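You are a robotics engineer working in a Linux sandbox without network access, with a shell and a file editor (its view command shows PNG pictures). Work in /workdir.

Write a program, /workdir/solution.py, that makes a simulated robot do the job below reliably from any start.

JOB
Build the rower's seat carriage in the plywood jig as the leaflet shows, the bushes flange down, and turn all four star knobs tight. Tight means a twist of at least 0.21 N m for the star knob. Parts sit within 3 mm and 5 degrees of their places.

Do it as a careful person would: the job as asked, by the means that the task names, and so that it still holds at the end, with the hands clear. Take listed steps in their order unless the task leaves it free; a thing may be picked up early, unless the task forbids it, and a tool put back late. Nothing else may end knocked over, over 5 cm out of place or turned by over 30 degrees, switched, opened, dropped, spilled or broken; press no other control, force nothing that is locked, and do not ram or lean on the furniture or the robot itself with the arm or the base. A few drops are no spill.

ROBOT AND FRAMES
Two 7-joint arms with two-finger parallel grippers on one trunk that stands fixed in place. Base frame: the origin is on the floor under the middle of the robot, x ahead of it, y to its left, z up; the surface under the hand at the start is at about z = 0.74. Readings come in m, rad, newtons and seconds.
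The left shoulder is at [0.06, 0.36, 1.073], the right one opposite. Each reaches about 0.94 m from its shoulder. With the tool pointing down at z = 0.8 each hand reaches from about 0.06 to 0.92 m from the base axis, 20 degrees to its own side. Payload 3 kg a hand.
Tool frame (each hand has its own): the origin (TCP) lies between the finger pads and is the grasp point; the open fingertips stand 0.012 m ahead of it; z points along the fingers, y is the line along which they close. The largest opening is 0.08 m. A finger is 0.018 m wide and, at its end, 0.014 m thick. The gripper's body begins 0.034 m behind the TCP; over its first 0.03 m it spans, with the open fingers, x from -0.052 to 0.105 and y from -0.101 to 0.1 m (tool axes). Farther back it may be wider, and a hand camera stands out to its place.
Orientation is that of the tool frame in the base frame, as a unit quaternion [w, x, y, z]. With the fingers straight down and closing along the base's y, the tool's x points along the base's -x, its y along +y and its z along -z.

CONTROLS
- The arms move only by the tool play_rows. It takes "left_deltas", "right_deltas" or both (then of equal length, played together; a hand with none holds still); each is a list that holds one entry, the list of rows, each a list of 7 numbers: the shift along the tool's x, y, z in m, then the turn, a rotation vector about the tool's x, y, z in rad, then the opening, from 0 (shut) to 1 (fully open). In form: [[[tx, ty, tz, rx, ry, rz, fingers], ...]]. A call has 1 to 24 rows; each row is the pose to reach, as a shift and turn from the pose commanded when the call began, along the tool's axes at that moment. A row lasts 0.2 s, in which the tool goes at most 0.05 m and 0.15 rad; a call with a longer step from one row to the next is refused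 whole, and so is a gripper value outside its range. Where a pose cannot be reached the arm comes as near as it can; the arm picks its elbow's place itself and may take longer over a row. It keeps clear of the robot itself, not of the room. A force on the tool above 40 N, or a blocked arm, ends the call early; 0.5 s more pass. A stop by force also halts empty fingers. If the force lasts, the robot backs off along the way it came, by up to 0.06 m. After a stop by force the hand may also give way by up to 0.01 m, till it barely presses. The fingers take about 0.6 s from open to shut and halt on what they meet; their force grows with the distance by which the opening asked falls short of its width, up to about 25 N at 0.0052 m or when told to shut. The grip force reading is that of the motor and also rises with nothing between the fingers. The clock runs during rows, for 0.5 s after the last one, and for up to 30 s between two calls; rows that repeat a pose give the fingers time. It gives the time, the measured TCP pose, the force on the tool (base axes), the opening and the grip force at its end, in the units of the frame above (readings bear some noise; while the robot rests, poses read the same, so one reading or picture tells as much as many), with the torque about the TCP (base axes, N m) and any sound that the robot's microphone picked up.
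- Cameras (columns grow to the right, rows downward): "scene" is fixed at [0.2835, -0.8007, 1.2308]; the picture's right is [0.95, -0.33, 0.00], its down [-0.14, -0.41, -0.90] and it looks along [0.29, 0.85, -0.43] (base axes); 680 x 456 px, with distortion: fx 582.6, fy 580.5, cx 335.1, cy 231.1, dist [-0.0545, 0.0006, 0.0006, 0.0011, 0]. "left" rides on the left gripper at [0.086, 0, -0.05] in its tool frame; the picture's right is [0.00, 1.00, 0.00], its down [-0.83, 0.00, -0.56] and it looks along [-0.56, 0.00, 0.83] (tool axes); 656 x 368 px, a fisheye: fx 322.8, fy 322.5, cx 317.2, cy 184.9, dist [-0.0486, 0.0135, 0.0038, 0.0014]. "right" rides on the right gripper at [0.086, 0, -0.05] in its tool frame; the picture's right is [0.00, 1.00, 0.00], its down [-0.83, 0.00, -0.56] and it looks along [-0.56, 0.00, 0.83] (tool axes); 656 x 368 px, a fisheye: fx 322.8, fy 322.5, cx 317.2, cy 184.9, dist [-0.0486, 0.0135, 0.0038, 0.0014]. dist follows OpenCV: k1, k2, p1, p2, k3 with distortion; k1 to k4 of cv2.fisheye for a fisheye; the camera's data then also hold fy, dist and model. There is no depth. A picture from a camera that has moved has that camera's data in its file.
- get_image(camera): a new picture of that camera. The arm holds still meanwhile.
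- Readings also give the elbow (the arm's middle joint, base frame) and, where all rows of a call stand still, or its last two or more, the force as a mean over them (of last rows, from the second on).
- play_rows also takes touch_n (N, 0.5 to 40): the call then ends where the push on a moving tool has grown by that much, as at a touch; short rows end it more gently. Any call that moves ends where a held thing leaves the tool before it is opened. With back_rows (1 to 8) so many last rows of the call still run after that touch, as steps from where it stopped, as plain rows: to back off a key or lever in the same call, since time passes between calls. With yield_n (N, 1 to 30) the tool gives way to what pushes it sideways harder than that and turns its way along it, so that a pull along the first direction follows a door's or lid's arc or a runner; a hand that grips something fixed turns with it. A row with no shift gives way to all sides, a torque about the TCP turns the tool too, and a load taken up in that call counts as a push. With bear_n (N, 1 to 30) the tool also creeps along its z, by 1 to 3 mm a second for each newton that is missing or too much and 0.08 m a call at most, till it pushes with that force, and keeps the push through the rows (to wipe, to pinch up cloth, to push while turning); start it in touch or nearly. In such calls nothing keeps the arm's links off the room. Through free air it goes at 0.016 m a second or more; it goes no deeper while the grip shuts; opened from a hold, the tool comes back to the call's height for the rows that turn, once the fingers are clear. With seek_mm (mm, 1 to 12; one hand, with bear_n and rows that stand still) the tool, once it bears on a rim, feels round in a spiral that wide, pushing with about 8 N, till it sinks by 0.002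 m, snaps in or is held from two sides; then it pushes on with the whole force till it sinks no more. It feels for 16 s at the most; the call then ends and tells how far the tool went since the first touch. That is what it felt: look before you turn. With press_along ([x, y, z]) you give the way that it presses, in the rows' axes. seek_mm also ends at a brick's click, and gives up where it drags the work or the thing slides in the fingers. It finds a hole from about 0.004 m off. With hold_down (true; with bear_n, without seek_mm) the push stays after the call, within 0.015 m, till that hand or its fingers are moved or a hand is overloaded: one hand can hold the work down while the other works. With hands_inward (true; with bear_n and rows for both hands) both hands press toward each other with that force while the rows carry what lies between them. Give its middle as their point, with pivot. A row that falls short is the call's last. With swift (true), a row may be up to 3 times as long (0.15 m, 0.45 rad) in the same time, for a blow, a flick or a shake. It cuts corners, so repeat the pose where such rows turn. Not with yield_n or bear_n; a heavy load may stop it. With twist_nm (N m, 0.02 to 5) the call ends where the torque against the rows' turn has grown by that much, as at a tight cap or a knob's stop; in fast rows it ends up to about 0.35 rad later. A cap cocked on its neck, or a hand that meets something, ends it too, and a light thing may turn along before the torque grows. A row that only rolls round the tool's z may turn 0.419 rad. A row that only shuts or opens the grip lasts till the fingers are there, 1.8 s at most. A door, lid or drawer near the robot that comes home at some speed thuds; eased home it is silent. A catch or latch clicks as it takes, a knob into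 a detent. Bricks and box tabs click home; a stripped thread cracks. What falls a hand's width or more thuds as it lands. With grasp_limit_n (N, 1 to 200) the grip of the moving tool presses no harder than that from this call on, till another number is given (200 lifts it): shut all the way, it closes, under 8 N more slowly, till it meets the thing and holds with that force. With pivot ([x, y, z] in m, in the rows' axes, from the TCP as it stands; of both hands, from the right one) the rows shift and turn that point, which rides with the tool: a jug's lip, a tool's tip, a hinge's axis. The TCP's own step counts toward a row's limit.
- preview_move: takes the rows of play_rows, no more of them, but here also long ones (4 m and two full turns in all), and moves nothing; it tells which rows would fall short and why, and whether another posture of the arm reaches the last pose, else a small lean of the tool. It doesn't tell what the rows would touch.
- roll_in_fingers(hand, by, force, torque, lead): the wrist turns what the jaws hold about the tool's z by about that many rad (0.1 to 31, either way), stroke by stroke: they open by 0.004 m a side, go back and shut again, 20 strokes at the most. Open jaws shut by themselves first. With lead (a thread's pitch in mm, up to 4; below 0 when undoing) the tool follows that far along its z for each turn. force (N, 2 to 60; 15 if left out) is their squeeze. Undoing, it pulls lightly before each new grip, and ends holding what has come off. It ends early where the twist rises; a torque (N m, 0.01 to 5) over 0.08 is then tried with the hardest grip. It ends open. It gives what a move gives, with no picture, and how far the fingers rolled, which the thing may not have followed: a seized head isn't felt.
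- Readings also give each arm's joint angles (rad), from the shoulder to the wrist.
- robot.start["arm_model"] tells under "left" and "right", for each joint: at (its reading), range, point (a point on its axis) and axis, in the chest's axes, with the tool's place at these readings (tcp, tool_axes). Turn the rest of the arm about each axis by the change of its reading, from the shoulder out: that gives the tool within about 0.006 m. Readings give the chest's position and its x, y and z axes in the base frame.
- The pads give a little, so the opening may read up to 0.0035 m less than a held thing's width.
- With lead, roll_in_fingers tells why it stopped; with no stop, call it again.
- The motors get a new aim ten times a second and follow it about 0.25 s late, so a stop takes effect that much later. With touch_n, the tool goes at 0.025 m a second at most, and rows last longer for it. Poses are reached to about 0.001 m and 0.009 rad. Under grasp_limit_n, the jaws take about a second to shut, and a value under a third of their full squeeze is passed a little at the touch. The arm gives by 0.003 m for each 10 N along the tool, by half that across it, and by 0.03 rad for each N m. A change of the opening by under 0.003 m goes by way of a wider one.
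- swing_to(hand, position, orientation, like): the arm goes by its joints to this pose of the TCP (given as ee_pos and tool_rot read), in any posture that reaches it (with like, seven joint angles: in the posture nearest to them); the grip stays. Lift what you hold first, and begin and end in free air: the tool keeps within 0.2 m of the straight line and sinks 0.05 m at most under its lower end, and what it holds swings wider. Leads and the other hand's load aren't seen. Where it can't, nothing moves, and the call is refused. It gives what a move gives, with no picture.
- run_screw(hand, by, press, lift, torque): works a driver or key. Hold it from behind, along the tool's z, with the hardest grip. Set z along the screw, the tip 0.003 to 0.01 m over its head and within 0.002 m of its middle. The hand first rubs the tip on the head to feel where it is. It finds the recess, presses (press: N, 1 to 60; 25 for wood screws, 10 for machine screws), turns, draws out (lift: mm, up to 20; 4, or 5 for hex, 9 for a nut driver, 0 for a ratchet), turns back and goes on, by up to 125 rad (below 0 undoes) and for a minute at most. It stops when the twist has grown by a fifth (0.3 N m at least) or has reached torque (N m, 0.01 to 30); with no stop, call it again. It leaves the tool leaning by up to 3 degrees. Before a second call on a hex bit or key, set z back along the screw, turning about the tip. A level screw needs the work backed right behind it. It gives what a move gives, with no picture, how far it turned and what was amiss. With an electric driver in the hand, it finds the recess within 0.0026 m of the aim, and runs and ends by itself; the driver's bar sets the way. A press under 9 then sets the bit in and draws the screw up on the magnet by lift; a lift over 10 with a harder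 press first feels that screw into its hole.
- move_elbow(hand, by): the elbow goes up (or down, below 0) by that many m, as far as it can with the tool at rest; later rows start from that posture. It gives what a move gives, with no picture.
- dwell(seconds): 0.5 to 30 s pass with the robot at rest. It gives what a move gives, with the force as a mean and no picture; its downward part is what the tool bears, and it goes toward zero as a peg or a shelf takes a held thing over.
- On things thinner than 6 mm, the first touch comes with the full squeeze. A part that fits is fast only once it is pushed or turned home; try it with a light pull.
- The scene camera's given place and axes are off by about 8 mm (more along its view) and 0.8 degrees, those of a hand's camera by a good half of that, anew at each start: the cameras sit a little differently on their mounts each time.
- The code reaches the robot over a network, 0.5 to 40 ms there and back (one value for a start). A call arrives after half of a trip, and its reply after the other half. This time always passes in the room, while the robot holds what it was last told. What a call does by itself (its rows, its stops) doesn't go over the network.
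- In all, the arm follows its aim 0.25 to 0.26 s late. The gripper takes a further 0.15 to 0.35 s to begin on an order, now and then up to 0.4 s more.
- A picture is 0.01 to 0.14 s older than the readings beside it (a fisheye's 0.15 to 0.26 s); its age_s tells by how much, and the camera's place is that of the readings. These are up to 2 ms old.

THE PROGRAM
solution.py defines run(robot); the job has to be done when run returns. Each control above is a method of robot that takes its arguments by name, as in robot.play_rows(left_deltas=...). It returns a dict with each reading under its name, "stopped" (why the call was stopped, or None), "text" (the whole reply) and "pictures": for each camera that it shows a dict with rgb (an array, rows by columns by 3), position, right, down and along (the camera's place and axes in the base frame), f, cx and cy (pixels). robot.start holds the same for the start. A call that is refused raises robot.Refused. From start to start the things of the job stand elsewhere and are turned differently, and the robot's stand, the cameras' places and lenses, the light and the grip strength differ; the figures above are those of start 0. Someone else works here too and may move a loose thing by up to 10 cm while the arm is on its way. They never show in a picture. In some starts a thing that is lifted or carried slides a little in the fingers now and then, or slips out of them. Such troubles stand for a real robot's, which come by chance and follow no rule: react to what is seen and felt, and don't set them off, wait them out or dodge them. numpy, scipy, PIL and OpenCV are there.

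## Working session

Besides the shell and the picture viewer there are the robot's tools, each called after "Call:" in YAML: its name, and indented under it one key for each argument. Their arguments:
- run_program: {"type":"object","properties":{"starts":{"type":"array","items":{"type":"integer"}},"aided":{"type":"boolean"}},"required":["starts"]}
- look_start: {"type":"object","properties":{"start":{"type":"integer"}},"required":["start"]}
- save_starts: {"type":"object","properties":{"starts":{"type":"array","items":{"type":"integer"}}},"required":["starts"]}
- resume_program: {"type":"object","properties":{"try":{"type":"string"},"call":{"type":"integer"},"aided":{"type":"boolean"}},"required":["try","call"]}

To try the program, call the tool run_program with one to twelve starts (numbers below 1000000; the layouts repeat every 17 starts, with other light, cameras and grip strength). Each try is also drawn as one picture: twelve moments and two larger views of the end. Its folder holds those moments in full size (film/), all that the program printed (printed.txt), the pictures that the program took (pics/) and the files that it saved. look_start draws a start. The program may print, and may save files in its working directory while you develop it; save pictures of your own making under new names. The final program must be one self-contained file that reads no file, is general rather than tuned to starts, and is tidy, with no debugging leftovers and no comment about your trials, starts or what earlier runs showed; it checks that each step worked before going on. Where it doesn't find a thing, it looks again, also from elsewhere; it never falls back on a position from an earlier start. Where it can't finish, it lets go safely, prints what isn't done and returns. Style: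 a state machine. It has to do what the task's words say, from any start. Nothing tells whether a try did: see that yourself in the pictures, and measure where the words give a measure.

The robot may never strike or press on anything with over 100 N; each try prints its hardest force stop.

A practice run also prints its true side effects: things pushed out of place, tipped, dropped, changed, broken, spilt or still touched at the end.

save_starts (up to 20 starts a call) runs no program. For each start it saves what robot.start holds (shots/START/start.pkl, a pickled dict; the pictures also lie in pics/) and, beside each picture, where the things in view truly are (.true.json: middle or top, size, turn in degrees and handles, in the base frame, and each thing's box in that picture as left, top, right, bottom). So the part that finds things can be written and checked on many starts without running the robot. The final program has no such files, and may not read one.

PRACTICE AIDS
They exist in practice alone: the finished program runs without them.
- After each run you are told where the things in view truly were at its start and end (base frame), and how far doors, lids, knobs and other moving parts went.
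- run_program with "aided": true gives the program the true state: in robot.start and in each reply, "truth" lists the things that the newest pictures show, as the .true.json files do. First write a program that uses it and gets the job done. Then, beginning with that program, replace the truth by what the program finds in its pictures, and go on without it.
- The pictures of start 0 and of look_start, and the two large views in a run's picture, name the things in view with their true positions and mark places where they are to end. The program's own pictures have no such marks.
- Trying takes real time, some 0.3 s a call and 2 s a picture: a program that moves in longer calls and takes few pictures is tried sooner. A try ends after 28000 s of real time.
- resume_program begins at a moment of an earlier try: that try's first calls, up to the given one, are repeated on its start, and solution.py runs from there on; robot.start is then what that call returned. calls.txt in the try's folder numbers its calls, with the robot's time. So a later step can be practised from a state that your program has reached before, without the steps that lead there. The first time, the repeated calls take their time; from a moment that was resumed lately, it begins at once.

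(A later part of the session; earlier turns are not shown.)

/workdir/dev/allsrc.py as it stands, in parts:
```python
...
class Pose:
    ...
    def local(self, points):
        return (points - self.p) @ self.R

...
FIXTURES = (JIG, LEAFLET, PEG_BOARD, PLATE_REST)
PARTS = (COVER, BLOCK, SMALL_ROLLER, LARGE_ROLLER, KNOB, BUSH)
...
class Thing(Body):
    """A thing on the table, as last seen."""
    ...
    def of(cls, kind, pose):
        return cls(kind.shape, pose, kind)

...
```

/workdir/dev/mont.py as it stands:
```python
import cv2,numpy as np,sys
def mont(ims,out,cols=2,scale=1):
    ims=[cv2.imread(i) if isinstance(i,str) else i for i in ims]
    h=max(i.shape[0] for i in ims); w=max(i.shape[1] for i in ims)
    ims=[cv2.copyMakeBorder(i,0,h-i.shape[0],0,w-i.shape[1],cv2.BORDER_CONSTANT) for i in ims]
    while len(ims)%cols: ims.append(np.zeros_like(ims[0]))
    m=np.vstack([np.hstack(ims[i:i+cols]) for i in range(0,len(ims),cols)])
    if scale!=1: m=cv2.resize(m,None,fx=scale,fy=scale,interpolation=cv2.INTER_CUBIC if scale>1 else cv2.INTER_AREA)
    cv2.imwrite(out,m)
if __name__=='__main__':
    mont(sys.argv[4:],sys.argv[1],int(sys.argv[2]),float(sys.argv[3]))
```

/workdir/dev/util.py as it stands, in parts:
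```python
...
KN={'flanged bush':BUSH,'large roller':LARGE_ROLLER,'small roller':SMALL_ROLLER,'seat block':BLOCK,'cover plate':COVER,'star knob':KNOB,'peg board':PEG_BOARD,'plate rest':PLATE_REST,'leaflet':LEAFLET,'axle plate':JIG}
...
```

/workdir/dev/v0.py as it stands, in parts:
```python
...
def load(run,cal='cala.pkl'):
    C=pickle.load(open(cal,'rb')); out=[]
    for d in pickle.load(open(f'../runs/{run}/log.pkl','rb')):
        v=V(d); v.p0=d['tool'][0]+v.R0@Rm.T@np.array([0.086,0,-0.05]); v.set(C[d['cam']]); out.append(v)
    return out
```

```bash
cd /workdir; for n in 0 14 2; do echo == $n; head -c 30000 runs/012_start$n/printed.txt | grep -v "^\[.*approach 0.[6-9]" | cut -c1-170 | awk '/inspect star/{c++} {print} c==1{exit}' | grep -v "inspect\|load" | tail -n +3; done
```

```text
== 0
[ 192 v39 c123] survey [('leaflet', [0.959, 0.044, 0.873], np.float64(0.78))] missing []
[ 212 v41 c136] grasp star knob [0.672 0.222 0.76 ] 0.8207 left (-0.9033 [ 0.  0. -0.]) [-0.179 -0.    -0.199] 0.0282
[ 218 v44 c143] set down star knob [ 0.42  -0.04   0.765] (-1.178 [-0. -0.  0.])
[ 222 v44 c145] touched [ 0.668 -0.165 -0.101]
[ 237 v47 c163] grasp bush [0.454 0.038 0.766] 0.7286 left (0.0288 [ 0. -0.  0.]) [ 0.096 -0.    -0.3  ] 0.0135
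[ 254 v50 c177] felt [-0.966  0.112  0.206]
[ 268 v53 c198] grasp bush [0.816 0.136 0.766] 0.6649 left (0.05015 [ 0.  0. -0.]) [-0.283 -0.    -0.601] 0.0136
[ 283 v56 c210] felt [ 0.381 -0.026  0.308]
[ 296 v59 c228] grasp bush [0.622 0.321 0.766] 0.6973 left (-0.003796 [ 0. -0.  0.]) [0.447 0.    0.102] 0.0135
[ 316 v62 c245] felt [-0.06  -0.213  0.406]
[ 330 v65 c265] grasp bush [0.823 0.236 0.766] 0.626 left (-0.1672 [ 0.  0. -0.]) [ 0.096 -0.    -0.2  ] 0.0133
[ 349 v68 c279] felt [-0.276  0.064  0.508]
[ 367 v71 c301] grasp large roller [ 0.722 -0.138  0.764] 0.8005 right (-0.4926 [ 0. -0.  0.]) [-0.594  0.     0.597] 0.0421
[ 388 v74 c313] felt [ 0.341 -0.139  0.41 ]
[ 403 v77 c334] grasp large roller [ 0.697 -0.369  0.764] 0.7926 right (0.08972 [-0. -0.  0.]) [0.197 0.    0.4  ] 0.044
[ 424 v80 c351] felt [-0.153 -0.135  0.006]
[ 439 v83 c372] grasp small roller [ 0.625 -0.282  0.764] 0.8823 right (-0.006324 [-0.  0.  0.]) [-0.339 -0.     0.502] 0.027
[ 462 v86 c389] felt [ 0.8   -0.515  0.705]
[ 478 v89 c409] grasp small roller [ 0.507 -0.319  0.764] 0.9049 right (-0.06254 [-0. -0.  0.]) [-0.298 -0.     0.2  ] 0.0275
[ 497 v92 c426] felt [-0.405  0.165  0.107]
[ 515 v95 c448] grasp seat block [0.457 0.194 0.766] 0.8858 left (0.2935 [-0. -0.  0.]) [ 0.5    0.    -0.902] 0.0219
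[ 535 v98 c465] felt [ 0.072 -0.424  0.709]
[ 555 v101 c486] grasp cover plate [ 0.542 -0.161  0.751] 0.8435 right (2.992 [ 0.  0. -0.]) [-0.115 -0.     0.401] 0.0179
[ 571 v104 c503] felt [-0.028  0.461  0.606]
[ 587 v107 c524] grasp star knob [ 0.42  -0.041  0.751] 0.8403 right (-0.1265 [ 0.002 -0.001  0.   ]) [-0.131 -0.    -0.202] 0.0283
[ 602 v110 c538] felt [-0.1 -0.2  6.9]
[ 638 v110 c539] sought [-0.6 -0.8  6.6]
[ 669 v110 c540] roll [ 0.684 -0.025  0.842] ['fingers rolled: 4.992', 'strokes: 3 twist']
[ 678 v110 c542] proof quick [-0.005 -0.003  0.297] [0.02, -0.01, 0.01] 0.0284
== 14
[ 200 v39 c123] survey [('jig', [0.607, -0.1, 0.783], np.float64(0.46)), ('leaflet', [0.908, -0.029, 0.873], np.float64(0.76)), ('cover plate', [0.816, -0.45, 0.76], np.f
[ 226 v41 c139] grasp star knob [0.439 0.    0.751] 0.8537 left (0.5414 [ 0.  0. -0.]) [-0.698  0.     0.297] 0.0308
[ 232 v44 c146] set down star knob [0.46  0.119 0.764] (1.309 [ 0.  0. -0.])
In set_down: the left arm has no clear way to [0.46  0.119 0.794].
[ 248 v45 c150] set down star knob [0.46  0.119 0.764] (1.309 [ 0.  0. -0.])
In set_down: the left arm has no clear way to [0.46  0.119 0.794].
[ 257 v46 c153] set down star knob [0.46  0.119 0.764] (1.309 [ 0.  0. -0.])
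In set_down: the left arm has no clear way to [0.46  0.119 0.794].
[ 266 v47 c156] set down star knob [0.46  0.119 0.764] (1.309 [ 0.  0. -0.])
In set_down: the left arm has no clear way to [0.46  0.119 0.794].
[ 273 v48 c159] set down star knob [0.46  0.119 0.764] (1.309 [ 0.  0. -0.])
In set_down: the left arm has no clear way to [0.46  0.119 0.794].
[ 281 v49 c162] set down star knob [0.46  0.119 0.764] (1.309 [ 0.  0. -0.])
In set_down: the left arm has no clear way to [0.46  0.119 0.794].
[ 289 v50 c165] set down star knob [0.46  0.119 0.764] (1.309 [ 0.  0. -0.])
In set_down: the left arm has no clear way to [0.46  0.119 0.794].
[ 297 v51 c168] set down star knob [0.46  0.119 0.764] (1.309 [ 0.  0. -0.])
In set_down: the left arm has no clear way to [0.46  0.119 0.794].
[ 306 v52 c171] set down star knob [0.46  0.119 0.764] (1.309 [ 0.  0. -0.])
In set_down: the left arm has no clear way to [0.46  0.119 0.794].
[ 315 v53 c174] set down star knob [0.46  0.119 0.764] (1.309 [ 0.  0. -0.])
In set_down: the left arm has no clear way to [0.46  0.119 0.794].
[ 324 v54 c177] set down star knob [0.46  0.119 0.764] (1.309 [ 0.  0. -0.])
In set_down: the left arm has no clear way to [0.46  0.119 0.794].
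[ 333 v55 c180] set down star knob [0.46  0.119 0.764] (1.309 [ 0.  0. -0.])
In set_down: the left arm has no clear way to [0.46  0.119 0.794].
[ 342 v56 c183] set down star knob [0.46  0.119 0.764] (1.309 [ 0.  0. -0.])
In set_down: the left arm has no clear way to [0.46  0.119 0.794].
[ 352 v57 c186] set down star knob [0.46  0.119 0.764] (1.309 [ 0.  0. -0.])
In set_down: the left arm has no clear way to [0.46  0.119 0.794].
[ 360 v58 c189] set down star knob [0.46  0.119 0.764] (1.309 [ 0.  0. -0.])
In set_down: the left arm has no clear way to [0.46  0.119 0.794].
[ 372 v59 c192] set down star knob [0.46  0.119 0.764] (1.309 [ 0.  0. -0.])
In set_down: the left arm has no clear way to [0.46  0.119 0.794].
[ 382 v60 c195] set down star knob [0.46  0.119 0.764] (1.309 [ 0.  0. -0.])
In set_down: the left arm has no clear way to [0.46  0.119 0.794].
[ 390 v61 c198] set down star knob [0.46  0.119 0.764] (1.309 [ 0.  0. -0.])
In set_down: the left arm has no clear way to [0.46  0.119 0.794].
[ 398 v62 c201] set down star knob [0.46  0.119 0.764] (1.309 [ 0.  0. -0.])
In set_down: the left arm has no clear way to [0.46  0.119 0.794].
[ 410 v63 c204] set down star knob [0.46  0.119 0.764] (1.309 [ 0.  0. -0.])
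In set_down: the left arm has no clear way to [0.46  0.119 0.794].
[ 421 v64 c207] set down star knob [0.46  0.119 0.764] (1.309 [ 0.  0. -0.])
In set_down: the left arm has no clear way to [0.46  0.119 0.794].
[ 433 v65 c210] set down star knob [0.46  0.119 0.764] (1.309 [ 0.  0. -0.])
In set_down: the left arm has no clear way to [0.46  0.119 0.794].
[ 442 v66 c213] set down star knob [0.46  0.119 0.764] (1.309 [ 0.  0. -0.])
In set_down: the left arm has no clear way to [0.46  0.119 0.794].
[ 450 v67 c216] set down star knob [0.46  0.119 0.764] (1.309 [ 0.  0. -0.])
In set_down: the left arm has no clear way to [0.46  0.119 0.794].
In recover: the robot refused play_rows: row 1 steps farther than a row can; nothing moved.
In recover: the robot refused play_rows: row 1 steps farther than a row can; nothing moved.
In recover: the robot refused play_rows: row 1 steps farther than a row can; nothing moved.
In recover: the robot refused play_rows: row 1 steps farther than a row can; nothing moved.
In recover: the robot refused play_rows: row 1 steps farther than a row can; nothing moved.
In recover: the robot refused play_rows: row 1 steps farther than a row can; nothing moved.
In finish: the left arm has no clear way to [0.36 0.36 1.05].
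In finish: the left arm has no clear way to [0.36 0.36 1.05].
In finish: the left arm has no clear way to [0.36 0.36 1.05].
In finish: the left arm has no clear way to [0.36 0.36 1.05].
In finish: the left arm has no clear way to [0.36 0.36 1.05].
In finish: the left arm has no clear way to [0.36 0.36 1.05].
In finish: the left arm has no clear way to [0.36 0.36 1.05].
In finish: the left arm has no clear way to [0.36 0.36 1.05].
In finish: the left arm has no clear way to [0.36 0.36 1.05].
In finish: the left arm has no clear way to [0.36 0.36 1.05].
In finish: the left arm has no clear way to [0.36 0.36 1.05].
In finish: the left arm has no clear way to [0.36 0.36 1.05].
In finish: the left arm has no clear way to [0.36 0.36 1.05].
In finish: the left arm has no clear way to [0.36 0.36 1.05].
In finish: the left arm has no clear way to [0.36 0.36 1.05].
In finish: the left arm has no clear way to [0.36 0.36 1.05].
In finish: the left arm has no clear way to [0.36 0.36 1.05].
In finish: the left arm has no clear way to [0.36 0.36 1.05].
In finish: the left arm has no clear way to [0.36 0.36 1.05].
In finish: the left arm has no clear way to [0.36 0.36 1.05].
In finish: the left arm has no clear way to [0.36 0.36 1.05].
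In finish: the left arm has no clear way to [0.36 0.36 1.05].
In finish: the left arm has no clear way to [0.36 0.36 1.05].
In finish: the left arm has no clear way to [0.36 0.36 1.05].
In finish: the left arm has no clear way to [0.36 0.36 1.05].
In finish: the left arm has no clear way to [0.36 0.36 1.05].
In finish: the left arm has no clear way to [0.36 0.36 1.05].
In finish: the left arm has no clear way to [0.36 0.36 1.05].
In finish: the left arm has no clear way to [0.36 0.36 1.05].
In finish: the left arm has no clear way to [0.36 0.36 1.05].
In finish: the left arm has no clear way to [0.36 0.36 1.05].
In finish: the left arm has no clear way to [0.36 0.36 1.05].
In finish: the left arm has no clear way to [0.36 0.36 1.05].
In finish: the left arm has no clear way to [0.36 0.36 1.05].
In finish: the left arm has no clear way to [0.36 0.36 1.05].
In finish: the left arm has no clear way to [0.36 0.36 1.05].
In finish: the left arm has no clear way to [0.36 0.36 1.05].
In finish: the left arm has no clear way to [0.36 0.36 1.05].
In finish: the left arm has no clear way to [0.36 0.36 1.05].
In finish: the left arm has no clear way to [0.36 0.36 1.05].
In finish: the left arm has no clear way to [0.36 0.36 1.05].
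In finish: the left arm has no clear way to [0.36 0.36 1.05].
In finish: the left arm has no clear way to [0.36 0.36 1.05].
In finish: the left arm has no clear way to [0.36 0.36 1.05].
In finish: the left arm has no clear way to [0.36 0.36 1.05].
In finish: the left arm has no clear way to [0.36 0.36 1.05].
In finish: the left arm has no clear way to [0.36 0.36 1.05].
In finish: the left arm has no clear way to [0.36 0.36 1.05].
In finish: the left arm has no clear way to [0.36 0.36 1.05].
In finish: the left arm has no clear way to [0.36 0.36 1.05].
In finish: the left arm has no clear way to [0.36 0.36 1.05].
In finish: the left arm has no clear way to [0.36 0.36 1.05].
In finish: the left arm has no clear way to [0.36 0.36 1.05].
In finish: the left arm has no clear way to [0.36 0.36 1.05].
In finish: the left arm has no clear way to [0.36 0.36 1.05].
In finish: the left arm has no clear way to [0.36 0.36 1.05].
In finish: the left arm has no clear way to [0.36 0.36 1.05].
In finish: the left arm has no clear way to [0.36 0.36 1.05].
In finish: the left arm has no clear way to [0.36 0.36 1.05].
In finish: the left arm has no clear way to [0.36 0.36 1.05].
In finish: the left arm has no clear way to [0.36 0.36 1.05].
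In finish: the left arm has no clear way to [0.36 0.36 1.05].
In finish: the left arm has no clear way to [0.36 0.36 1.05].
In finish: the left arm has no clear way to [0.36 0.36 1.05].
In finish: the left arm has no clear way to [0.36 0.36 1.05].
In finish: the left arm has no clear way to [0.36 0.36 1.05].
In finish: the left arm has no clear way to [0.36 0.36 1.05].
In finish: the left arm has no clear way to [0.36 0.36 1.05].
In finish: the left arm has no clear way to [0.36 0.36 1.05].
In finish: the left arm has no clear way to [0.36 0.36 1.05].
In finish: the left arm has no clear way to [0.36 0.36 1.05].
In finish: the left arm has no clear way to [0.36 0.36 1.05].
In finish: the left arm has no clear way to [0.36 0.36 1.05].
In finish: the left arm has no clear way to [0.36 0.36 1.05].
In finish: the left arm has no clear way to [0.36 0.36 1.05].
In finish: the left arm has no clear way to [0.36 0.36 1.05].
In finish: the left arm has no clear way to [0.36 0.36 1.05].
In finish: the left arm has no clear way to [0.36 0.36 1.05].
In finish: the left arm has no clear way to [0.36 0.36 1.05].
In finish: the left arm has no clear way to [0.36 0.36 1.05].
In finish: the left arm has no clear way to [0.36 0.36 1.05].
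In finish: the left arm has no clear way to [0.36 0.36 1.05].
In finish: the left arm has no clear way to [0.36 0.36 1.05].
In finish: the left arm has no clear way to [0.36 0.36 1.05].
In finish: the left arm has no clear way to [0.36 0.36 1.05].
In finish: the left arm has no clear way to [0.36 0.36 1.05].
In finish: the left arm has no clear way to [0.36 0.36 1.05].
In finish: the left arm has no clear way to [0.36 0.36 1.05].
In finish: the left arm has no clear way to [0.36 0.36 1.05].
In finish: the left arm has no clear way to [0.36 0.36 1.05].
In finish: the left arm has no clear way to [0.36 0.36 1.05].
In finish: the left arm has no clear way to [0.36 0.36 1.05].
In finish: the left arm has no clear way to [0.36 0.36 1.05].
In finish: the left arm has no clear way to [0.36 0.36 1.05].
In finish: the left arm has no clear way to [0.36 0.36 1.05].
In finish: the left arm has no clear way to [0.36 0.36 1.05].
In finish: the left arm has no clear way to [0.36 0.36 1.05].
In finish: the left arm has no clear way to [0.36 0.36 1.05].
In finish: the left arm has no clear way to [0.36 0.36 1.05].
In finish: the left arm has no clear way to [0.36 0.36 1.05].
In finish: the left arm has no clear way to [0.36 0.36 1.05].
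In finish: the left arm has no clear way to [0.36 0.36 1.05].
In finish: the left arm has no clear way to [0.36 0.36 1.05].
In finish: the left arm has no clear way to [0.36 0.36 1.05].
In finish: the left arm has no clear way to [0.36 0.36 1.05].
In finish: the left arm has no clear way to [0.36 0.36 1.05].
In finish: the left arm has no clear way to [0.36 0.36 1.05].
In finish: the left arm has no clear way to [0.36 0.36 1.05].
In finish: the left arm has no clear way to [0.36 0.36 1.05].
In finish: the left arm has no clear way to [0.36 0.36 1.05].
In finish: the left arm has no clear way to [0.36 0.36 1.05].
In finish: the left arm has no clear way to [0.36 0.36 1.05].
In finish: the left arm has no clear way to [0.36 0.36 1.05].
In finish: the left arm has no clear way to [0.36 0.36 1.05].
In finish: the left arm has no clear way to [0.36 0.36 1.05].
In finish: the left arm has no clear way to [0.36 0.36 1.05].
In finish: the left arm has no clear way to [0.36 0.36 1.05].
In finish: the left arm has no clear way to [0.36 0.36 1.05].
In finish: the left arm has no clear way to [0.36 0.36 1.05].
In finish: the left arm has no clear way to [0.36 0.36 1.05].
In finish: the left arm has no clear way to [0.36 0.36 1.05].
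In finish: the left arm has no clear way to [0.36 0.36 1.05].
In finish: the left arm has no clear way to [0.36 0.36 1.05].
In finish: the left arm has no clear way to [0.36 0.36 1.05].
In finish: the left arm has no clear way to [0.36 0.36 1.05].
In finish: the left arm has no clear way to [0.36 0.36 1.05].
In finish: the left arm has no clear way to [0.36 0.36 1.05].
In finish: the left arm has no clear way to [0.36 0.36 1.05].
In finish: the left arm has no clear way to [0.36 0.36 1.05].
In finish: the left arm has no clear way to [0.36 0.36 1.05].
In finish: the left arm has no clear way to [0.36 0.36 1.05].
In finish: the left arm has no clear way to [0.36 0.36 1.05].
In finish: the left arm has no clear way to [0.36 0.36 1.05].
In finish: the left arm has no clear way to [0.36 0.36 1.05].
In finish: the left arm has no clear way to [0.36 0.36 1.05].
< truncated lines 223-285 >
... has no clear way to [0.36 0.36 1.05].
In finish: the left arm has no clear way to [0.36 0.36 1.05].
In finish: the left arm has no clear way to [0.36 0.36 1.05].
In finish: the left arm has no clear way to [0.36 0.36 1.05].
In finish: the left arm has no clear way to [0.36 0.36 1.05].
In finish: the left arm has no clear way to [0.36 0.36 1.05].
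In finish: the left arm has no clear way to [0.36 0.36 1.05].
In finish: the left arm has no clear way to [0.36 0.36 1.05].
In finish: the left arm has no clear way to [0.36 0.36 1.05].
In finish: the left arm has no clear way to [0.36 0.36 1.05].
In finish: the left arm has no clear way to [0.36 0.36 1.05].
In finish: the left arm has no clear way to [0.36 0.36 1.05].
In finish: the left arm has no clear way to [0.36 0.36 1.05].
In finish: the left arm has no clear way to [0.36 0.36 1.05].
In finish: the left arm has no clear way to [0.36 0.36 1.05].
In finish: the left arm has no clear way to [0.36 0.36 1.05].
In finish: the left arm has no clear way to [0.36 0.36 1.05].
In finish: the left arm has no clear way to [0.36 0.36 1.05].
In finish: the left arm has no clear way to [0.36 0.36 1.05].
In finish: the left arm has no clear way to [0.36 0.36 1.05].
In finish: the left arm has no clear way to [0.36 0.36 1.05].
In finish: the left arm has no clear way to [0.36 0.36 1.05].
In finish: the left arm has no clear way to [0.36 0.36 1.05].
In finish: the left arm has no clear way to [0.36 0.36 1.05].
In finish: the left arm has no clear way to [0.36 0.36 1.05].
In finish: the left arm has no clear way to [0.36 0.36 1.05].
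In finish: the left arm has no clear way to [0.36 0.36 1.05].
In finish: the left arm has no clear way to [0.36 0.36 1.05].
In finish: the left arm has no clear way to [0.36 0.36 1.05].
In finish: the left arm has no clear way to [0.36 0.36 1.05].
In finish: the left arm has no clear way to [0.36 0.36 1.05].
In finish: the left arm has no clear way to [0.36 0.36 1.05].
In finish: the left arm has no clear way to [0.36 0.36 1.05].
In finish: the left arm has no clear way to [0.36 0.36 1.05].
In finish: the left arm has no clear way to [0.36 0.36 1.05].
In finish: the left arm has no clear way to [0.36 0.36 1.05].
In finish: the left arm has no clear way to [0.36 0.36 1.05].
In finish: the left arm has no clear way to [0.36 0.36 1.05].
In finish: the left arm has no clear way to [0.36 0.36 1.05].
In finish: the left arm has no clear way to [0.36 0.36 1.05].
In finish: the left arm has no clear way to [0.36 0.36 1.05].
In finish: the left arm has no clear way to [0.36 0.36 1.05].
In finish: the left arm has no clear way to [0.36 0.36 1.05].
In finish: the left arm has no clear way to [0.36 0.36 1.05].
In finish: the left arm has no clear way to [0.36 0.36 1.05].
In finish: the left arm has no clear way to [0.36 0.36 1.05].
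In finish: the left arm has no clear way to [0.36 0.36 1.05].
In finish: the left arm has no clear way to [0.36 0.36 1.05].
In finish: the left arm has no clear way to [0.36 0.36 1.05].
In finish: the left arm has no clear way to [0.36 0.36 1.05].
In finish: the left arm has no clear way to [0.36 0.36 1.05].
In finish: the left arm has no clear way to [0.36 0.36 1.05].
In finish: the left arm has no clear way to [0.36 0.36 1.05].
In finish: the left arm has no clear way to [0.36 0.36 1.05].
In finish: the left arm has no clear way to [0.36 0.36 1.05].
In finish: the left arm has no clear way to [0.36 0.36 1.05].
In finish: the left arm has no clear way to [0.36 0.36 1.05].
In finish: the left arm has no clear way to [0.36 0.36 1.05].
In finish: the left arm has no clear way to [0.36 0.36 1.05].
In finish: the left arm has no clear way to [0.36 0.36 1.05].
In finish: the left arm has no clear way to [0.36 0.36 1.05].
In finish: the left arm has no clear way to [0.36 0.36 1.05].
In finish: the left arm has no clear way to [0.36 0.36 1.05].
In finish: the left arm has no clear way to [0.36 0.36 1.05].
In finish: the left arm has no clear way to [0.36 0.36 1.05].
In finish: the left arm has no clear way to [0.36 0.36 1.05].
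In finish: the left arm has no clear way to [0.36 0.36 1.05].
In finish: the left arm has no clear way to [0.36 0.36 1.05].
In finish: the left arm has no clear way to [0.36 0.36 1.05].
In finish: the left arm has no clear way to [0.36 0.36 1.05].
In finish: the left arm has no clear way to [0.36 0.36 1.05].
In finish: the left arm has no clear way to [0.36 0.36 1.05].
In finish: the left arm has no clear way to [0.36 0.36 1.05].
In finish: the left arm has no clear way to [0.36 0.36 1.05].
In finish: the left arm has no clear way to [0.36 0.36 1.05].
In finish: the left arm has no clear way to [0.36 0.36 1.05].
In finish: the left arm has no clear way to [0.36 0.36 1.05].
In finish: the left arm has no clear way to [0.36 0.36 1.05].
In finish: the left arm has no clear way to [0.36 0.36 1.05].
In finish: the left arm has no clear way to [0.36 0.36 1.05].
In finish: the left arm has no clear way to [0.36 0.36 1.05].
In finish: the left arm has no clear way to [0.36 0.36 1.05].
In finish: the left arm has no clear way to [0.36 0.36 1.05].
In finish: the left arm has no clear way to [0.36 0.36 1.05].
In finish: the left arm has no clear way to [0.36 0.36 1.05].
In finish: the left arm has no clear way to [0.36 0.36 1.05].
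In finish: the left arm has no clear way to [0.36 0.36 1.05].
In finish: the left arm has no clear way to [0.36 0.36 1.05].
In finish: the left arm has no clear way to [0.36 0.36 1.05].
In finish: the left arm has no clear way to [0.36 0.36 1.05].
In finish: the left arm has no clear way to [0.36 0.36 1.05].
In finish: the left arm has no clear way to [0.36 0.36 1.05].
In finish: the left arm has no clear way to [0.36 0.36 1.05].
In finish: the left arm has no clear way to [0.36 0.36 1.05].
In finish: the left arm has no clear way to [0.36 0.36 1.05].
In finish: the left arm has no clear way to [0.36 0.36 1.05].
In finish: the left arm has no clear way to [0.36 0.36 1.05].
In finish: the left arm has no clear way to [0.36 0.36 1.05].
In finish: the left arm has no clear way to [0.36 0.36 1.05].
In finish: the left arm has no clear way to [0.36 0.36 1.05].
In finish: the left arm has no clear way to [0.36 0.36 1.05].
In finish: the left arm has no clear way to [0.36 0.36 1.05].
In finish: the left arm has no clear way to [0.36 0.36 1.05].
In finish: the left arm has no clear way to [0.36 0.36 1.05].
In finish: the left arm has no clear way to [0.36 0.36 1.05].
In finish: the left arm has no clear way to [0.36 0.36 1.05].
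In finish: the left arm has no clear way to [0.36 0.36 1.05].
In finish: the left arm has no clear way to [0.36 0.36 1.05].
In finish: the left arm has no clear way to [0.36 0.36 1.05].
In finish: the left arm has no clear way to [0.36 0.36 1.05].
In finish: the left arm has no clear way to [0.36 0.36 1.05].
In finish: the left arm has no clear way to [0.36 0.36 1.05].
In finish: the left arm has no clear way to [0.36 0.36 1.05].
In finish: the left arm has no clear way to [0.36 0.36 1.05].
In finish: the left arm has no clear way to [0.36 0.36 1.05].
In finish: the left arm has no clear way to [0.36 0.36 1.05].
In finish: the left arm has no clear way to [0.36 0.36 1.05].
In finish: the left arm has no clear way to [0.36 0.36 1.05].
In finish: the left arm has no clear way to [0.36 0.36 1.05].
In finish: the left arm has no clear way to [0.36 0.36 1.05].
In finish: the left arm has no clear way to [0.36 0.36 1.05].
In finish: the left arm has no clear way to [0.36 0.36 1.05].
In finish: the left arm has no clear way to [0.36 0.36 1.05].
In finish: the left arm has no clear way to [0.36 0.36 1.05].
In finish: the left arm has no clear way to [0.36 0.36 1.05].
In finish: the left arm has no clear way to [0.36 0.36 1.05].
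In finish: the left arm has no clear way to [0.36 0.36 1.05].
In finish: the left arm has no clear way to [0.36 0.36 1.05].
In finish: the left arm has no clear way to [0.36 0.36 1.05].
In finish: the left arm has no clear way to [0.36 0.36 1.05].
In finish: the left arm has no clear way to [0.36 0.36 1.05].
In finish: the left arm has no clear way to [0.36 0.36 1.05].
In finish: the left arm has no clear way to [0.36 0.36 1.05].
In finish: the left arm has no clear way to [0.36 0.36 1.05].
In finish: the left arm has no clear way to [0.36 0.36 1.05].
In finish: the left arm has no clear way to [0.36 0.36 1.05].
In finish: the left arm has no clear way to [0.36 0.36 1.05].
In finish: the left arm has no clear way to [0.36 0.36 1.05].
In finish: the left arm has no clear way to [0.36 0.36 1.05].
In finish: the left arm has no clear way to [0.36 0.36 1.05].
In finish: the left arm has no clear way to [0.36 0.36 1.05].
In finish: the left arm has no clear way to [0.36 0.36 1.05].
In finish: the left arm has no clear way to [0.36 0.36 1.05].
In finish: the left arm has no clear way to [0.36 0.36 1.05].
In finish: the left arm has no clear way to [0.36 0.36 1.05].
In finish: the left arm has no clear way to [0.36 0.36 1.05].
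In finish: the left arm has no clear way to [0.36 0.36 1.05].
In finish: the left arm has no clear way to [0.36 0.36 1.05].
In finish: the left arm has no clear way to [0.36 0.36 1.05].
In finish: the left arm has no clear way to [0.36 0.36 1.05].
In finish: the left arm has no clear way to [0.36 0.36 1.05].
In finish: the left arm has no clear way to [0.36 0.36 1.05].
In finish: the left arm has no clear way to [0.36 0.36 1.05].
In finish: the left arm has no clear way to [0.36 0.36 1.05].
In finish: the left arm has no clear way to [0.36 0.36 1.05].
In finish: the left arm has no clear way to [0.36 0.36 1.05].
In finish: the left arm has no clear way to [0.36 0.36 1.05].
In finish: the left arm has no clear way to [0.36 0.36 1.05].
In finish: the left arm has no clear way to [0.36 0.36 1.05].
In finish: the left arm has no clear way to [0.36 0.36 1.05].
In finish: the left arm has no clear way to [0.36 0.36 1.05].
In finish: the left arm has no clear way to [0.36 0.36 1.05].
In finish: the left arm has no clear way to [0.36 0.36 1.05].
In finish: the left arm has no clear way to [0.36 0.36 1.05].
In finish: the left arm has no clear way to [0.36 0.36 1.05].
In finish: the left arm has no clear way to [0.36 0.36 1.05].
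In finish: the left arm has no clear way to [0.36 0.36 1.05].
In finish: the left arm has no clear way to [0.36 0.36 1.05].
In finish: the left arm has no clear way to [0.36 0.36 1.05].
In finish: the left arm has no clear way to [0.36 0.36 1.05].
In finish: the left arm has no clear way to [0.36 0.36 1.05].
In finish: the left arm has no clear way to [0.36 0.36 1.05].
In finish: the left arm has no clear way to [0.36 0.36 1.05].
In finish: the left arm has no clear way to [0.36 0.36 1.05].
In finish: the left arm has no clear way to [0.36 0.36 1.05].
In finish: the left arm has no clear way to [0.36 0.36 1.05].
In finish: the left arm has no clear way to [0.36 0.36 1.05].
In finish: the left arm has no clear way to [0.36 0.36 1.05].
In finish: the left arm has no clear way to [0.36 0.36 1.05].
In finish: the left arm has no clear way to [0.36 0.36 1.05].
In finish: the left arm has no clear way to [0.36 0.36 1.05].
In finish: the left arm has no clear way to [0.36 0.36 1.05].
In finish: the left arm has no clear way to [0.36 0.36 1.05].
In finish: the left arm has no clear way to [0.36 0.36 1.05].
In finish: the left arm has no clear way to
== 2
[ 195 v39 c123] survey [('leaflet', [0.971, 0.092, 0.873], np.float64(0.79)), ('cover plate', [0.889, -0.34, 0.761], np.float64(0.87))] missing ['plate rest']
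[ 215 v41 c140] grasp star knob [ 0.791 -0.008  0.751] 0.8215 right (0.9074 [ 0.103 -0.081  0.   ]) [ 0.41  0.   -1.43] 0.0284
[ 221 v44 c147] set down star knob [0.46  0.04  0.761] (0.7854 [ 0.093 -0.093  0.   ])
[ 226 v44 c149] touched [0.05  0.35  0.099]
[ 247 v47 c170] grasp star knob [0.805 0.173 0.751] 0.7441 left (-2.444 [ 0.084 -0.1    0.   ]) [ 0.439 -0.     0.12 ] 0.0312
[ 253 v50 c177] set down star knob [0.459 0.199 0.764] (-2.618 [ 0.065 -0.113  0.   ])
[ 257 v50 c179] touched [-0.618 -0.218  0.198]
[ 276 v53 c200] grasp star knob [0.7   0.182 0.76 ] 0.7533 left (0.8365 [ 0. -0.  0.]) [ 0.144  0.    -0.802] 0.0279
[ 281 v56 c207] set down star knob [0.5   0.12  0.764] (0.7854 [-0. -0.  0.])
[ 285 v56 c209] touched [-0.102 -2.102  0.102]
[ 295 v59 c220] approach 0.5623 [np.float64(0.57), np.float64(0.55)] 2
[ 300 v59 c230] grasp bush [0.717 0.266 0.775] 0.5623 left (0.1243 [ 0. -0.  0.]) [0.335 0.    0.   ] 0.0133
[ 318 v62 c247] felt [ 0.231 -0.781 -1.063]
[ 333 v65 c268] grasp bush [0.777 0.082 0.766] 0.6559 left (-0.7417 [-0. -0.  0.]) [ 0.296 -0.    -0.399] 0.0135
[ 352 v68 c285] felt [-0.254 -0.456 -0.964]
[ 363 v71 c296] approach 0.575 [np.float64(0.51), np.float64(0.64)] 2
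[ 369 v71 c306] grasp bush [0.816 0.416 0.766] 0.575 left (0.2069 [-0. -0.  0.]) [-0.044  0.    -0.5  ] 0.0135
[ 391 v74 c323] felt [ 0.356 -0.271 -0.962]
[ 401 v77 c334] approach 0.5947 [np.float64(0.61), np.float64(0.58)] 2
[ 407 v77 c341] grasp bush [0.718 0.473 0.766] 0.5947 left (-0.199 [ 0. -0.  0.]) [ 0.029  0.    -0.1  ] 0.0126
[ 432 v80 c358] felt [-0.389 -0.389 -0.862]
[ 451 v83 c380] grasp large roller [ 0.502 -0.121  0.764] 0.9041 right (0.01066 [ 0. -0.  0.]) [-0.355  0.    -0.203] 0.0425
[ 467 v86 c397] felt [ 0.5  0.6 47.4]
[ 476 v86 c398] sought [ 0.225  0.229 -1.058]
[ 492 v89 c419] grasp large roller [ 0.72  -0.461  0.764] 0.8479 right (-0.01659 [-0. -0.  0.]) [ 0.345 -0.    -0.299] 0.0436
[ 514 v92 c436] felt [ 1.122 -0.621 -0.864]
[ 530 v95 c457] grasp small roller [ 0.59  -0.236  0.764] 0.8993 right (-0.004487 [-0. -0.  0.]) [-0.308  0.    -0.898] 0.0266
[ 548 v98 c474] felt [ 0.2  0.9 46.9]
[ 573 v98 c475] sought [-1.197 -0.249 -1.065]
[ 587 v101 c493] grasp small roller [ 0.506 -0.218  0.764] 0.91 right (-0.08791 [-0. -0.  0.]) [-0.005 -0.    -0.201] 0.0268
[ 610 v104 c509] felt [-0.694  0.299 -0.962]
[ 630 v107 c531] grasp seat block [0.583 0.268 0.766] 0.8782 left (-1.317 [ 0.  0. -0.]) [ 0.292 -0.    -0.4  ] 0.0216
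[ 653 v110 c548] felt [ 0.669 -0.868 -0.662]
[ 671 v113 c570] grasp cover plate [ 0.888 -0.34   0.76 ] 0.8479 right (-0.1798 [ 0.056 -0.228  0.   ]) [-0.408 -0.     0.049] 0.0494
[ 680 v116 c577] set down cover plate [ 0.457 -0.121  0.761] (0.3927 [ 0.1   -0.242  0.   ])
[ 686 v116 c579] touched [0.586 0.712 0.558]
[ 702 v119 c600] grasp cover plate [ 0.46  -0.119  0.752] 0.8799 right (-1.18 [-0.    -0.002  0.   ]) [-0.098  0.     0.442] 0.0177
[ 719 v122 c616] felt [-0.231  0.367  1.595]
[ 736 v122 c617] sought [ 0.769  0.367 -0.805]
[ 753 v125 c639] grasp star knob [0.5   0.119 0.751] 0.852 left (-0.2665 [-0.001 -0.003  0.   ]) [ 0.181 -0.     0.597] 0.028
[ 767 v128 c656] felt [-0.2  0.3  5.8]
[ 773 v128 c657] sought [-0.7  0.7  5.8]
[ 795 v128 c658] roll [0.684 0.076 0.842] ['fingers rolled: 4.992', 'strokes: 3 twist']
[ 802 v128 c660] proof quick [ 0.003 -0.     0.299] [0.0, -0.01, 0.04] 0.028
```

```bash
cd /workdir; for n in 7 16; do echo == $n; head -c 30000 runs/012_start$n/printed.txt | grep -v "^\[.*approach 0.[6-9]" | awk '/inspect star/{c++} {print} c==1{exit}' | grep -v "inspect.* 0.[6-9][0-9]*$\|felt.* -\?0\.[0-9 ]*\]$\| load " | tail -n +3 | sed 's/np.float64//g' | cut -c1-150 | uniq | head -48; done; echo; head -c 5000 runs/012_start5/printed.txt | sed -n 3,14p | sed 's/np.float64//g'| cut -c1-250
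```

```text
== 7
[ 233 v38 c120] survey [('leaflet', [1.003, 0.043, 0.873], (0.78)), ('bush', [0.649, 0.397, 0.749], (0.58))] missing ['plate rest']
[ 261 v40 c134] grasp star knob [ 0.584 -0.036  0.751] 0.8302 right (-0.1269 [ 0.  0. -0.]) [ 0.008 -0.     0.001] 0.0313
[ 267 v43 c141] set down star knob [ 0.5   -0.08   0.764] (-0.6545 [-0.  0.  0.])
[ 270 v43 c143] touched [0.494 0.505 0.199]
[ 288 v46 c164] grasp star knob [0.849 0.019 0.751] 0.8681 left (-3.384 [-0.094 -0.381  0.   ]) [-0.385  0.    -0.153] 0.0311
[ 294 v49 c171] set down star knob [ 0.419 -0.2    0.761] (-3.403 [-0.102 -0.379  0.   ])
[ 299 v49 c173] touched [ 0.179 -0.489 -0.101]
[ 311 v52 c185] approach 0.4992 [(0.54), (0.46)] 2
[ 317 v52 c195] grasp bush [0.582 0.063 0.766] 0.4992 left (0.1565 [-0. -0.  0.]) [0.623 0.    0.503] 0.0132
[ 332 v55 c212] felt [-0.2 -0.5 61.8]
[ 344 v55 c213] sought [-1.704  0.274 -0.027]
[ 355 v58 c224] approach 0.583 [(0.64), (0.53)] 2
[ 361 v58 c234] grasp bush [0.631 0.164 0.766] 0.583 left (-0.01744 [-0. -0.  0.]) [-0.304 -0.    -0.004] 0.0125
[ 380 v61 c251] felt [-0.1 -0.  61.5]
[ 396 v61 c252] sought [ 0.756 -0.734 -0.219]
[ 409 v64 c270] grasp bush [0.532 0.152 0.766] 0.6567 left (-0.03469 [ 0. -0.  0.]) [ 0.063  0.    -0.3  ] 0.0136
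[ 445 v70 c307] grasp bush [0.649 0.395 0.749] 0.7025 left (-0.0715 [-0.022 -0.304  0.   ]) [-0.072  0.    -0.135] 0.0126
[ 452 v73 c314] set down bush [0.426 0.163 0.788] (0.3927 [-0.501  1.209  0.   ])
[ 459 v73 c316] touched [-0.362  0.423 -0.049]
[ 479 v76 c338] grasp bush [0.419 0.16  0.766] 0.7216 right (0.04715 [-0.     0.002  0.   ]) [0.426 0.    0.341] 0.014
[ 513 v82 c373] grasp large roller [ 0.567 -0.33   0.764] 0.8208 right (-0.003097 [-0. -0.  0.]) [-0.032  0.     0.1  ] 0.0427
[ 546 v88 c405] grasp large roller [ 0.629 -0.433  0.764] 0.7988 right (-0.02214 [-0. -0.  0.]) [ 0.036  0.    -0.2  ] 0.0437
[ 577 v94 c440] grasp small roller [ 0.582 -0.211  0.764] 0.8799 right (-0.08812 [ 0.  0. -0.]) [ 0.227  0.    -0.001] 0.0276
[ 610 v100 c477] grasp small roller [ 0.702 -0.333  0.764] 0.8828 right (-0.03365 [-0. -0.  0.]) [0.133 0.    0.301] 0.0276
[ 650 v106 c512] grasp seat block [0.508 0.05  0.766] 0.8828 right (0.5305 [ 0. -0.  0.]) [-0.408 -0.    -0.102] 0.0216
[ 690 v112 c547] grasp cover plate [ 0.841 -0.335  0.763] 0.9366 right (-1.581 [ 0.004  0.004 -0.   ]) [ 0.063 -0.     0.064] 0.0179
[ 720 v118 c576] approach 0.4235 [(0.85), (-0.0)] 2
The star knob is no longer where it was.
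[ 725 v120 c582] approach -3.58e-05 [(-0.0), (0.0)] 2
The star knob is no longer where it was.
[ 736 v122 c598] grasp star knob [0.496 0.01  0.751] 0.8801 left (-0.1404 [ 0. -0.  0.]) [-0.176 -0.    -0.2  ] 0.0285
[ 750 v125 c614] felt [ 0.  -0.1  6.5]
[ 772 v125 c615] sought [-0.9  0.5  6.5]
[ 794 v125 c616] roll [0.734 0.025 0.841] ['fingers rolled: 4.992', 'strokes: 3 twist']
[ 801 v125 c618] proof quick [-0.002  0.001  0.3  ] [0.01, 0.01, 0.06] 0.0284
== 16
[ 229 v39 c123] survey [('leaflet', [0.975, -0.067, 0.873], (0.73)), ('cover plate', [0.796, -0.132, 0.757], (0.8)), ('bush', [0.664, 0.413, 0.749], (
[ 248 v41 c136] grasp bush [0.567 0.358 0.766] 0.6551 left (0.09798 [-0. -0.  0.]) [-0.061 -0.    -0.2  ] 0.0138
[ 275 v47 c164] approach 0.4482 [(0.39), (0.51)] 2
[ 278 v47 c169] grasp bush [0.681 0.425 0.766] 0.4482 left (0.3282 [-0. -0.  0.]) [ 0.442  0.    -0.1  ] 0.0133
[ 311 v53 c207] grasp bush [0.886 0.206 0.766] 0.7355 left (-0.366 [-0.094 -0.244  0.   ]) [ 0.457 -0.    -0.119] 0.0137
[ 317 v56 c214] set down bush [ 0.5  -0.    0.78] (-4.441e-16 [-0.    -0.262  0.   ])
[ 323 v56 c216] touched [ 0.427 -1.6   -0.003]
[ 339 v59 c238] grasp bush [ 0.501 -0.002  0.766] 0.6555 right (-0.02971 [-0.     0.001  0.   ]) [ 0.443  0.    -0.093] 0.0134
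[ 355 v62 c255] felt [ 0.2  0.3 53.3]
[ 362 v62 c256] sought [0.34  0.423 0.133]
[ 378 v65 c278] grasp bush [0.665 0.413 0.748] 0.6173 left (-1.561 [ 0.062  0.001 -0.   ]) [ 0.578 -0.    -0.296] 0.0124
[ 384 v68 c285] set down bush [0.46  0.268 0.754] (-1.571 [ 0.051 -0.     0.   ])
[ 389 v68 c287] touched [ 0.9   -1.545 -0.861]
[ 401 v71 c303] grasp bush [0.461 0.278 0.748] 0.6017 left (-1.564 [-0.343 -0.002  0.   ]) [ 0.099 -0.     0.059] 0.0125
[ 408 v74 c310] set down bush [0.492 0.356 0.788] (-2.749 [ 0.501 -1.209  0.   ])
[ 418 v74 c313] touched [ 0.277 -0.389 -0.156]
[ 436 v77 c335] grasp bush [0.5   0.36  0.766] 0.6855 left (-0.07883 [ 0.007  0.001 -0.   ]) [-0.54  -0.     0.437] 0.0135
[ 472 v83 c373] grasp large roller [ 0.644 -0.362  0.764] 0.7857 right (-0.1703 [-0. -0.  0.]) [0.106 0.    0.199] 0.0431
[ 507 v89 c409] grasp large roller [0.803 0.03  0.764] 0.7456 left (-0.4373 [-0.055 -0.119  0.   ]) [-0.001 -0.    -0.204] 0.0434
[ 537 v95 c442] grasp small roller [ 0.578 -0.227  0.764] 0.8867 right (-0.06882 [ 0. -0.  0.]) [-0.277 -0.     0.301] 0.0265
[ 575 v101 c480] grasp small roller [ 0.567 -0.344  0.764] 0.8852 right (-0.0743 [-0.  0.  0.]) [-0.285 -0.    -0.399] 0.0277
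[ 612 v107 c518] grasp seat block [0.472 0.12  0.766] 0.9025 left (-1.52 [-0.  0.  0.]) [ 0.145  0.    -0.6  ] 0.0218
[ 651 v113 c554] grasp cover plate [ 0.797 -0.132  0.758] 0.7885 right (3.143 [-0.001 -0.152  0.   ]) [ 0.192 -0.     0.449] 0.0497
[ 659 v116 c561] set down cover plate [0.422 0.08  0.762] (3.142 [-0.    -0.262  0.   ])
[ 665 v116 c563] touched [ 0.301 -0.2    0.616]
In grasp: the hand met something on its way to the cover plate.
[ 726 v137 c638] survey [('leaflet', [0.975, -0.067, 0.873], (0.73))] missing []
[ 738 v139 c655] grasp cover plate [0.419 0.08  0.752] 0.8771 left (-1.578 [ 0.     0.001 -0.   ]) [-0.114  0.     0.287] 0.0177
[ 751 v142 c672] felt [ 0.468 -0.254  1.653]
[ 789 v142 c673] sought [0.568 0.546 0.153]
[ 809 v145 c695] grasp star knob [ 0.461 -0.075  0.751] 0.8503 right (-0.2228 [ 0.  0. -0.]) [-0.436  0.    -0.099] 0.0284
[ 826 v148 c712] felt [-0.7 -0.1  6.6]
[ 835 v148 c713] sought [ 0.4 -0.2  6.8]
[ 855 v148 c714] roll [ 0.685 -0.125  0.842] ['fingers rolled: 4.992', 'strokes: 3 twist']
[ 863 v148 c716] proof quick [-0.001  0.     0.298] [0.02, 0.02, 0.0] 0.028

[ 237 v39 c123] survey [('leaflet', [0.926, 0.099, 0.872], (0.77)), ('cover plate', [0.674, -0.278, 0.76], (0.89)), ('star knob', [0.661, 0.254, 0.753], (0.65)), ('bush', [0.711, 0.235, 0.748], (0.5))] missing ['plate rest']
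[ 253 v41 c129] approach 0.559 [(0.54), (0.57)] 2
[ 258 v41 c139] grasp bush [0.698 0.568 0.766] 0.559 left (0.0286 [-0. -0.  0.]) [0.294 0.    0.199] 0.013
[ 268 v44 c147] load [-1.249  0.285 -0.192] [0.    0.023 0.   ] [0.567]
[ 276 v44 c155] felt [ 0.8  1.4 62.1]
[ 283 v44 c156] sought [-0.461  0.67  -0.689]
[ 287 v45 c161] inspect bush [0.308 0.456 0.184] 0.7631
[ 293 v47 c167] approach 0.457 [(0.44), (0.47)] 2
[ 299 v47 c177] grasp bush [0.744 0.146 0.766] 0.457 left (0.05855 [ 0. -0.  0.]) [-0.028 -0.     0.2  ] 0.0135
[ 307 v50 c185] load [-0.289  0.273 -0.419] [-0.001  0.005 -0.   ] [0.633]
[ 312 v50 c191] felt [-0.4 -1.  61.9]
[ 326 v50 c192] sought [-1.171 -0.92  -0.589]
```

```bash
cd /workdir/dev; cat > a1.py <<'E'
from util import *
KINDS={k.name:k for k in FIXTURES+PARTS}; TN={v:k for k,v in KN.items()}
for run in sys.argv[1:]:
    L=pickle.load(open(f'/workdir/runs/{run}/log.pkl','rb')); line=''
    for i,d in enumerate(L):
        if not d['load'] or (run.endswith('2') and i>128) or i>148: continue
        k=KINDS[d['load'][0]]; load=Thing.of(k,Pose(*d['load'][1:])); tool=Pose(*d['tool'])
        ts=[t for t in d['truth'] if t['name']==TN[k]]
        if not ts: line+=' | none'; continue
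        t=min(ts,key=lambda t:np.linalg.norm(tool.local(np.array(t['centre']))-load.middle))
        e=(tool.local(np.array(t['centre']))-load.middle)*1000
        exp=np.degrees(np.arccos(min(1,(tool@load.pose).R[2,2])))
        line+=f" | {e.round(1)} t{t['tilt']-exp:.0f}"
        if d['name']=='measure_load': print(i,k.name[:8],d['cam'][0],line); line=''
E
python3 a1.py 012_start2 012_start16 012_start5 | sed 's/  */ /g'
```

```text
43 star kno r | [-0.1 0.2 0.3] t-0 | [ 0. 0.1 -0.2] t-0 | [ 0.1 0.2 -0.2] t-0
49 star kno l | [-0.6 -0.2 -0.2] t-0 | [-0.2 0.1 0.2] t-0 | [-0.2 0.1 0.3] t-0
55 star kno l | [-0.3 -0.1 0.1] t-0 | [-0.3 0.5 0.4] t-0 | [-0.3 0.5 0.5] t-0
61 bush l | [ 0.1 0.1 -0.1] t-0 | [ 0.3 -0.3 -0.1] t-0 | [0.4 0.2 0. ] t-0
67 bush l | [-0.3 0.1 -0. ] t-0 | [-0.4 0.3 -0.1] t-0 | [-0.2 -0.6 0.2] t-0
73 bush l | [-0.4 -0.1 -0.3] t-0 | [ 0.1 -0. -0.4] t-0 | [ 0.1 -0.6 0.4] t-0
79 bush l | [ 0.5 0.2 -0. ] t-0 | [-0. -0.2 -0.1] t-0 | [-0.1 -0.2 -0.3] t-0
85 large ro r | [-0. -0. -0.4] t-0 | [-0.4 0.3 -0.6] t-0 | [-0.3 0.1 -0.3] t-0
91 large ro r | [0.1 0.1 0.4] t-0 | [0.4 0.2 0.1] t-0 | [ 0.4 0.7 -0.2] t-0
97 small ro r | [ 0.5 -0.4 -0.7] t0 | [ 0. 0.2 -0.6] t0 | [ 0.1 -0.5 -0.4] t-0
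103 small ro r | [ 0.6 -0.2 -0.7] t-0 | [ 0.3 0.4 -0.4] t-0 | [ 0.2 0.8 -0.2] t-0
109 seat blo l | [ 0.4 -0. 0.4] t0 | [-0.4 0.1 0. ] t0 | [-0.3 0. 0.2] t-0
115 cover pl r | [-0.2 -0.3 0.4] t-0 | [-0.4 0.4 0.4] t-0 | [-0.4 0.4 0.4] t-0
121 cover pl r | [-0.4 0.9 0.6] t-0 | [-0.4 -0.2 0.5] t-0 | [-0.1 0.7 0.9] t-0
127 star kno l | [-0.9 -0.1 0. ] t1 | [-0.9 0.3 -0.5] t1 | [-0.2 -0. 0.5] t1
43 bush l | [-0. -0.4 -0. ] t-0 | [-0.4 0.2 0.3] t-0 | [-0.6 0.3 0.5] t-0
49 bush l | [-0.7 0.2 -0.1] t0 | [-0. 0. 0.3] t0 | [-0.9 0.3 -0.2] t-0
55 bush l | [-0.3 0.1 0.1] t-0 | [-0.3 -0.4 -0. ] t-0 | [-0.3 -0.4 -0. ] t-0
61 bush r | [-0.2 0.3 0.1] t-0 | [-0.3 -0.2 0.4] t-0 | [-0.2 -0.2 0.5] t-0
67 bush l | [-0.2 0.1 -0.7] t1 | [0.2 0.1 0.1] t1 | [0.2 0.1 0.2] t1
73 bush l | [-0. 0.2 0.2] t-1 | [-0.4 0.2 -0.2] t-0 | [-0.4 0.2 -0.2] t-0
79 bush l | [-0.3 -0.3 -0. ] t-1 | [-0.6 0.2 -0.2] t-1 | [ 0.2 -0.1 0.2] t-0
85 large ro r | [-0.5 -0.2 -0.8] t-0 | [ 0.2 -0.5 -0.4] t-0 | [ 0.5 0.1 -0.5] t-0
91 large ro l | [-0.5 -0.1 -0.4] t-1 | [ 0. 0.1 -0.2] t-1 | [-0.1 -0.1 -0.5] t1
97 small ro r | [-0.2 -0.1 -0.6] t-0 | [-0.3 -0.2 -0.7] t-0 | [ 0.1 -0.1 -0.8] t-0
103 small ro r | [ 0.4 0.6 -0.7] t-0 | [0.2 0.4 0.2] t-0 | [-0.1 0. -0.1] t-0
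109 seat blo l | [-0.1 0.5 -0.5] t-0 | [ 0.5 -0.6 -0.6] t-0 | [ 0.6 0.2 -0. ] t-0
115 cover pl r | [-0.7 0.2 0.6] t-0 | [-0.4 0.1 0.9] t-0 | [-0.4 0.1 0.9] t-0
141 cover pl l | [ 0.2 -0.6 0.6] t-0 | [-0.4 -0.4 0.1] t-0 | [-0.5 -0.6 0.2] t-0
147 star kno r | [-0.1 0.3 -0.2] t-0 | [-0.1 0.4 -0. ] t-0 | [-0.3 -0.2 -0.2] t-0
43 bush l | [-0.8 -0.3 -0.2] t-0 | [-0.3 0.6 -0.5] t1 | [-0.6 -0.5 -0.2] t1
49 bush l | [-0.2 -0.5 -0.2] t-0 | [-0.2 -0.4 -0.2] t-0 | [-0.5 0.2 -0.5] t-0
55 bush l | [0.5 0.4 0. ] t-0 | [-0.3 0.3 0.1] t-0 | [-0.4 0.3 -0.7] t-0
63 star kno l | [-0.4 0.1 -0.3] t-0 | [0. 0.2 0.1] t-0 | [0. 0.2 0.1] t-0
```

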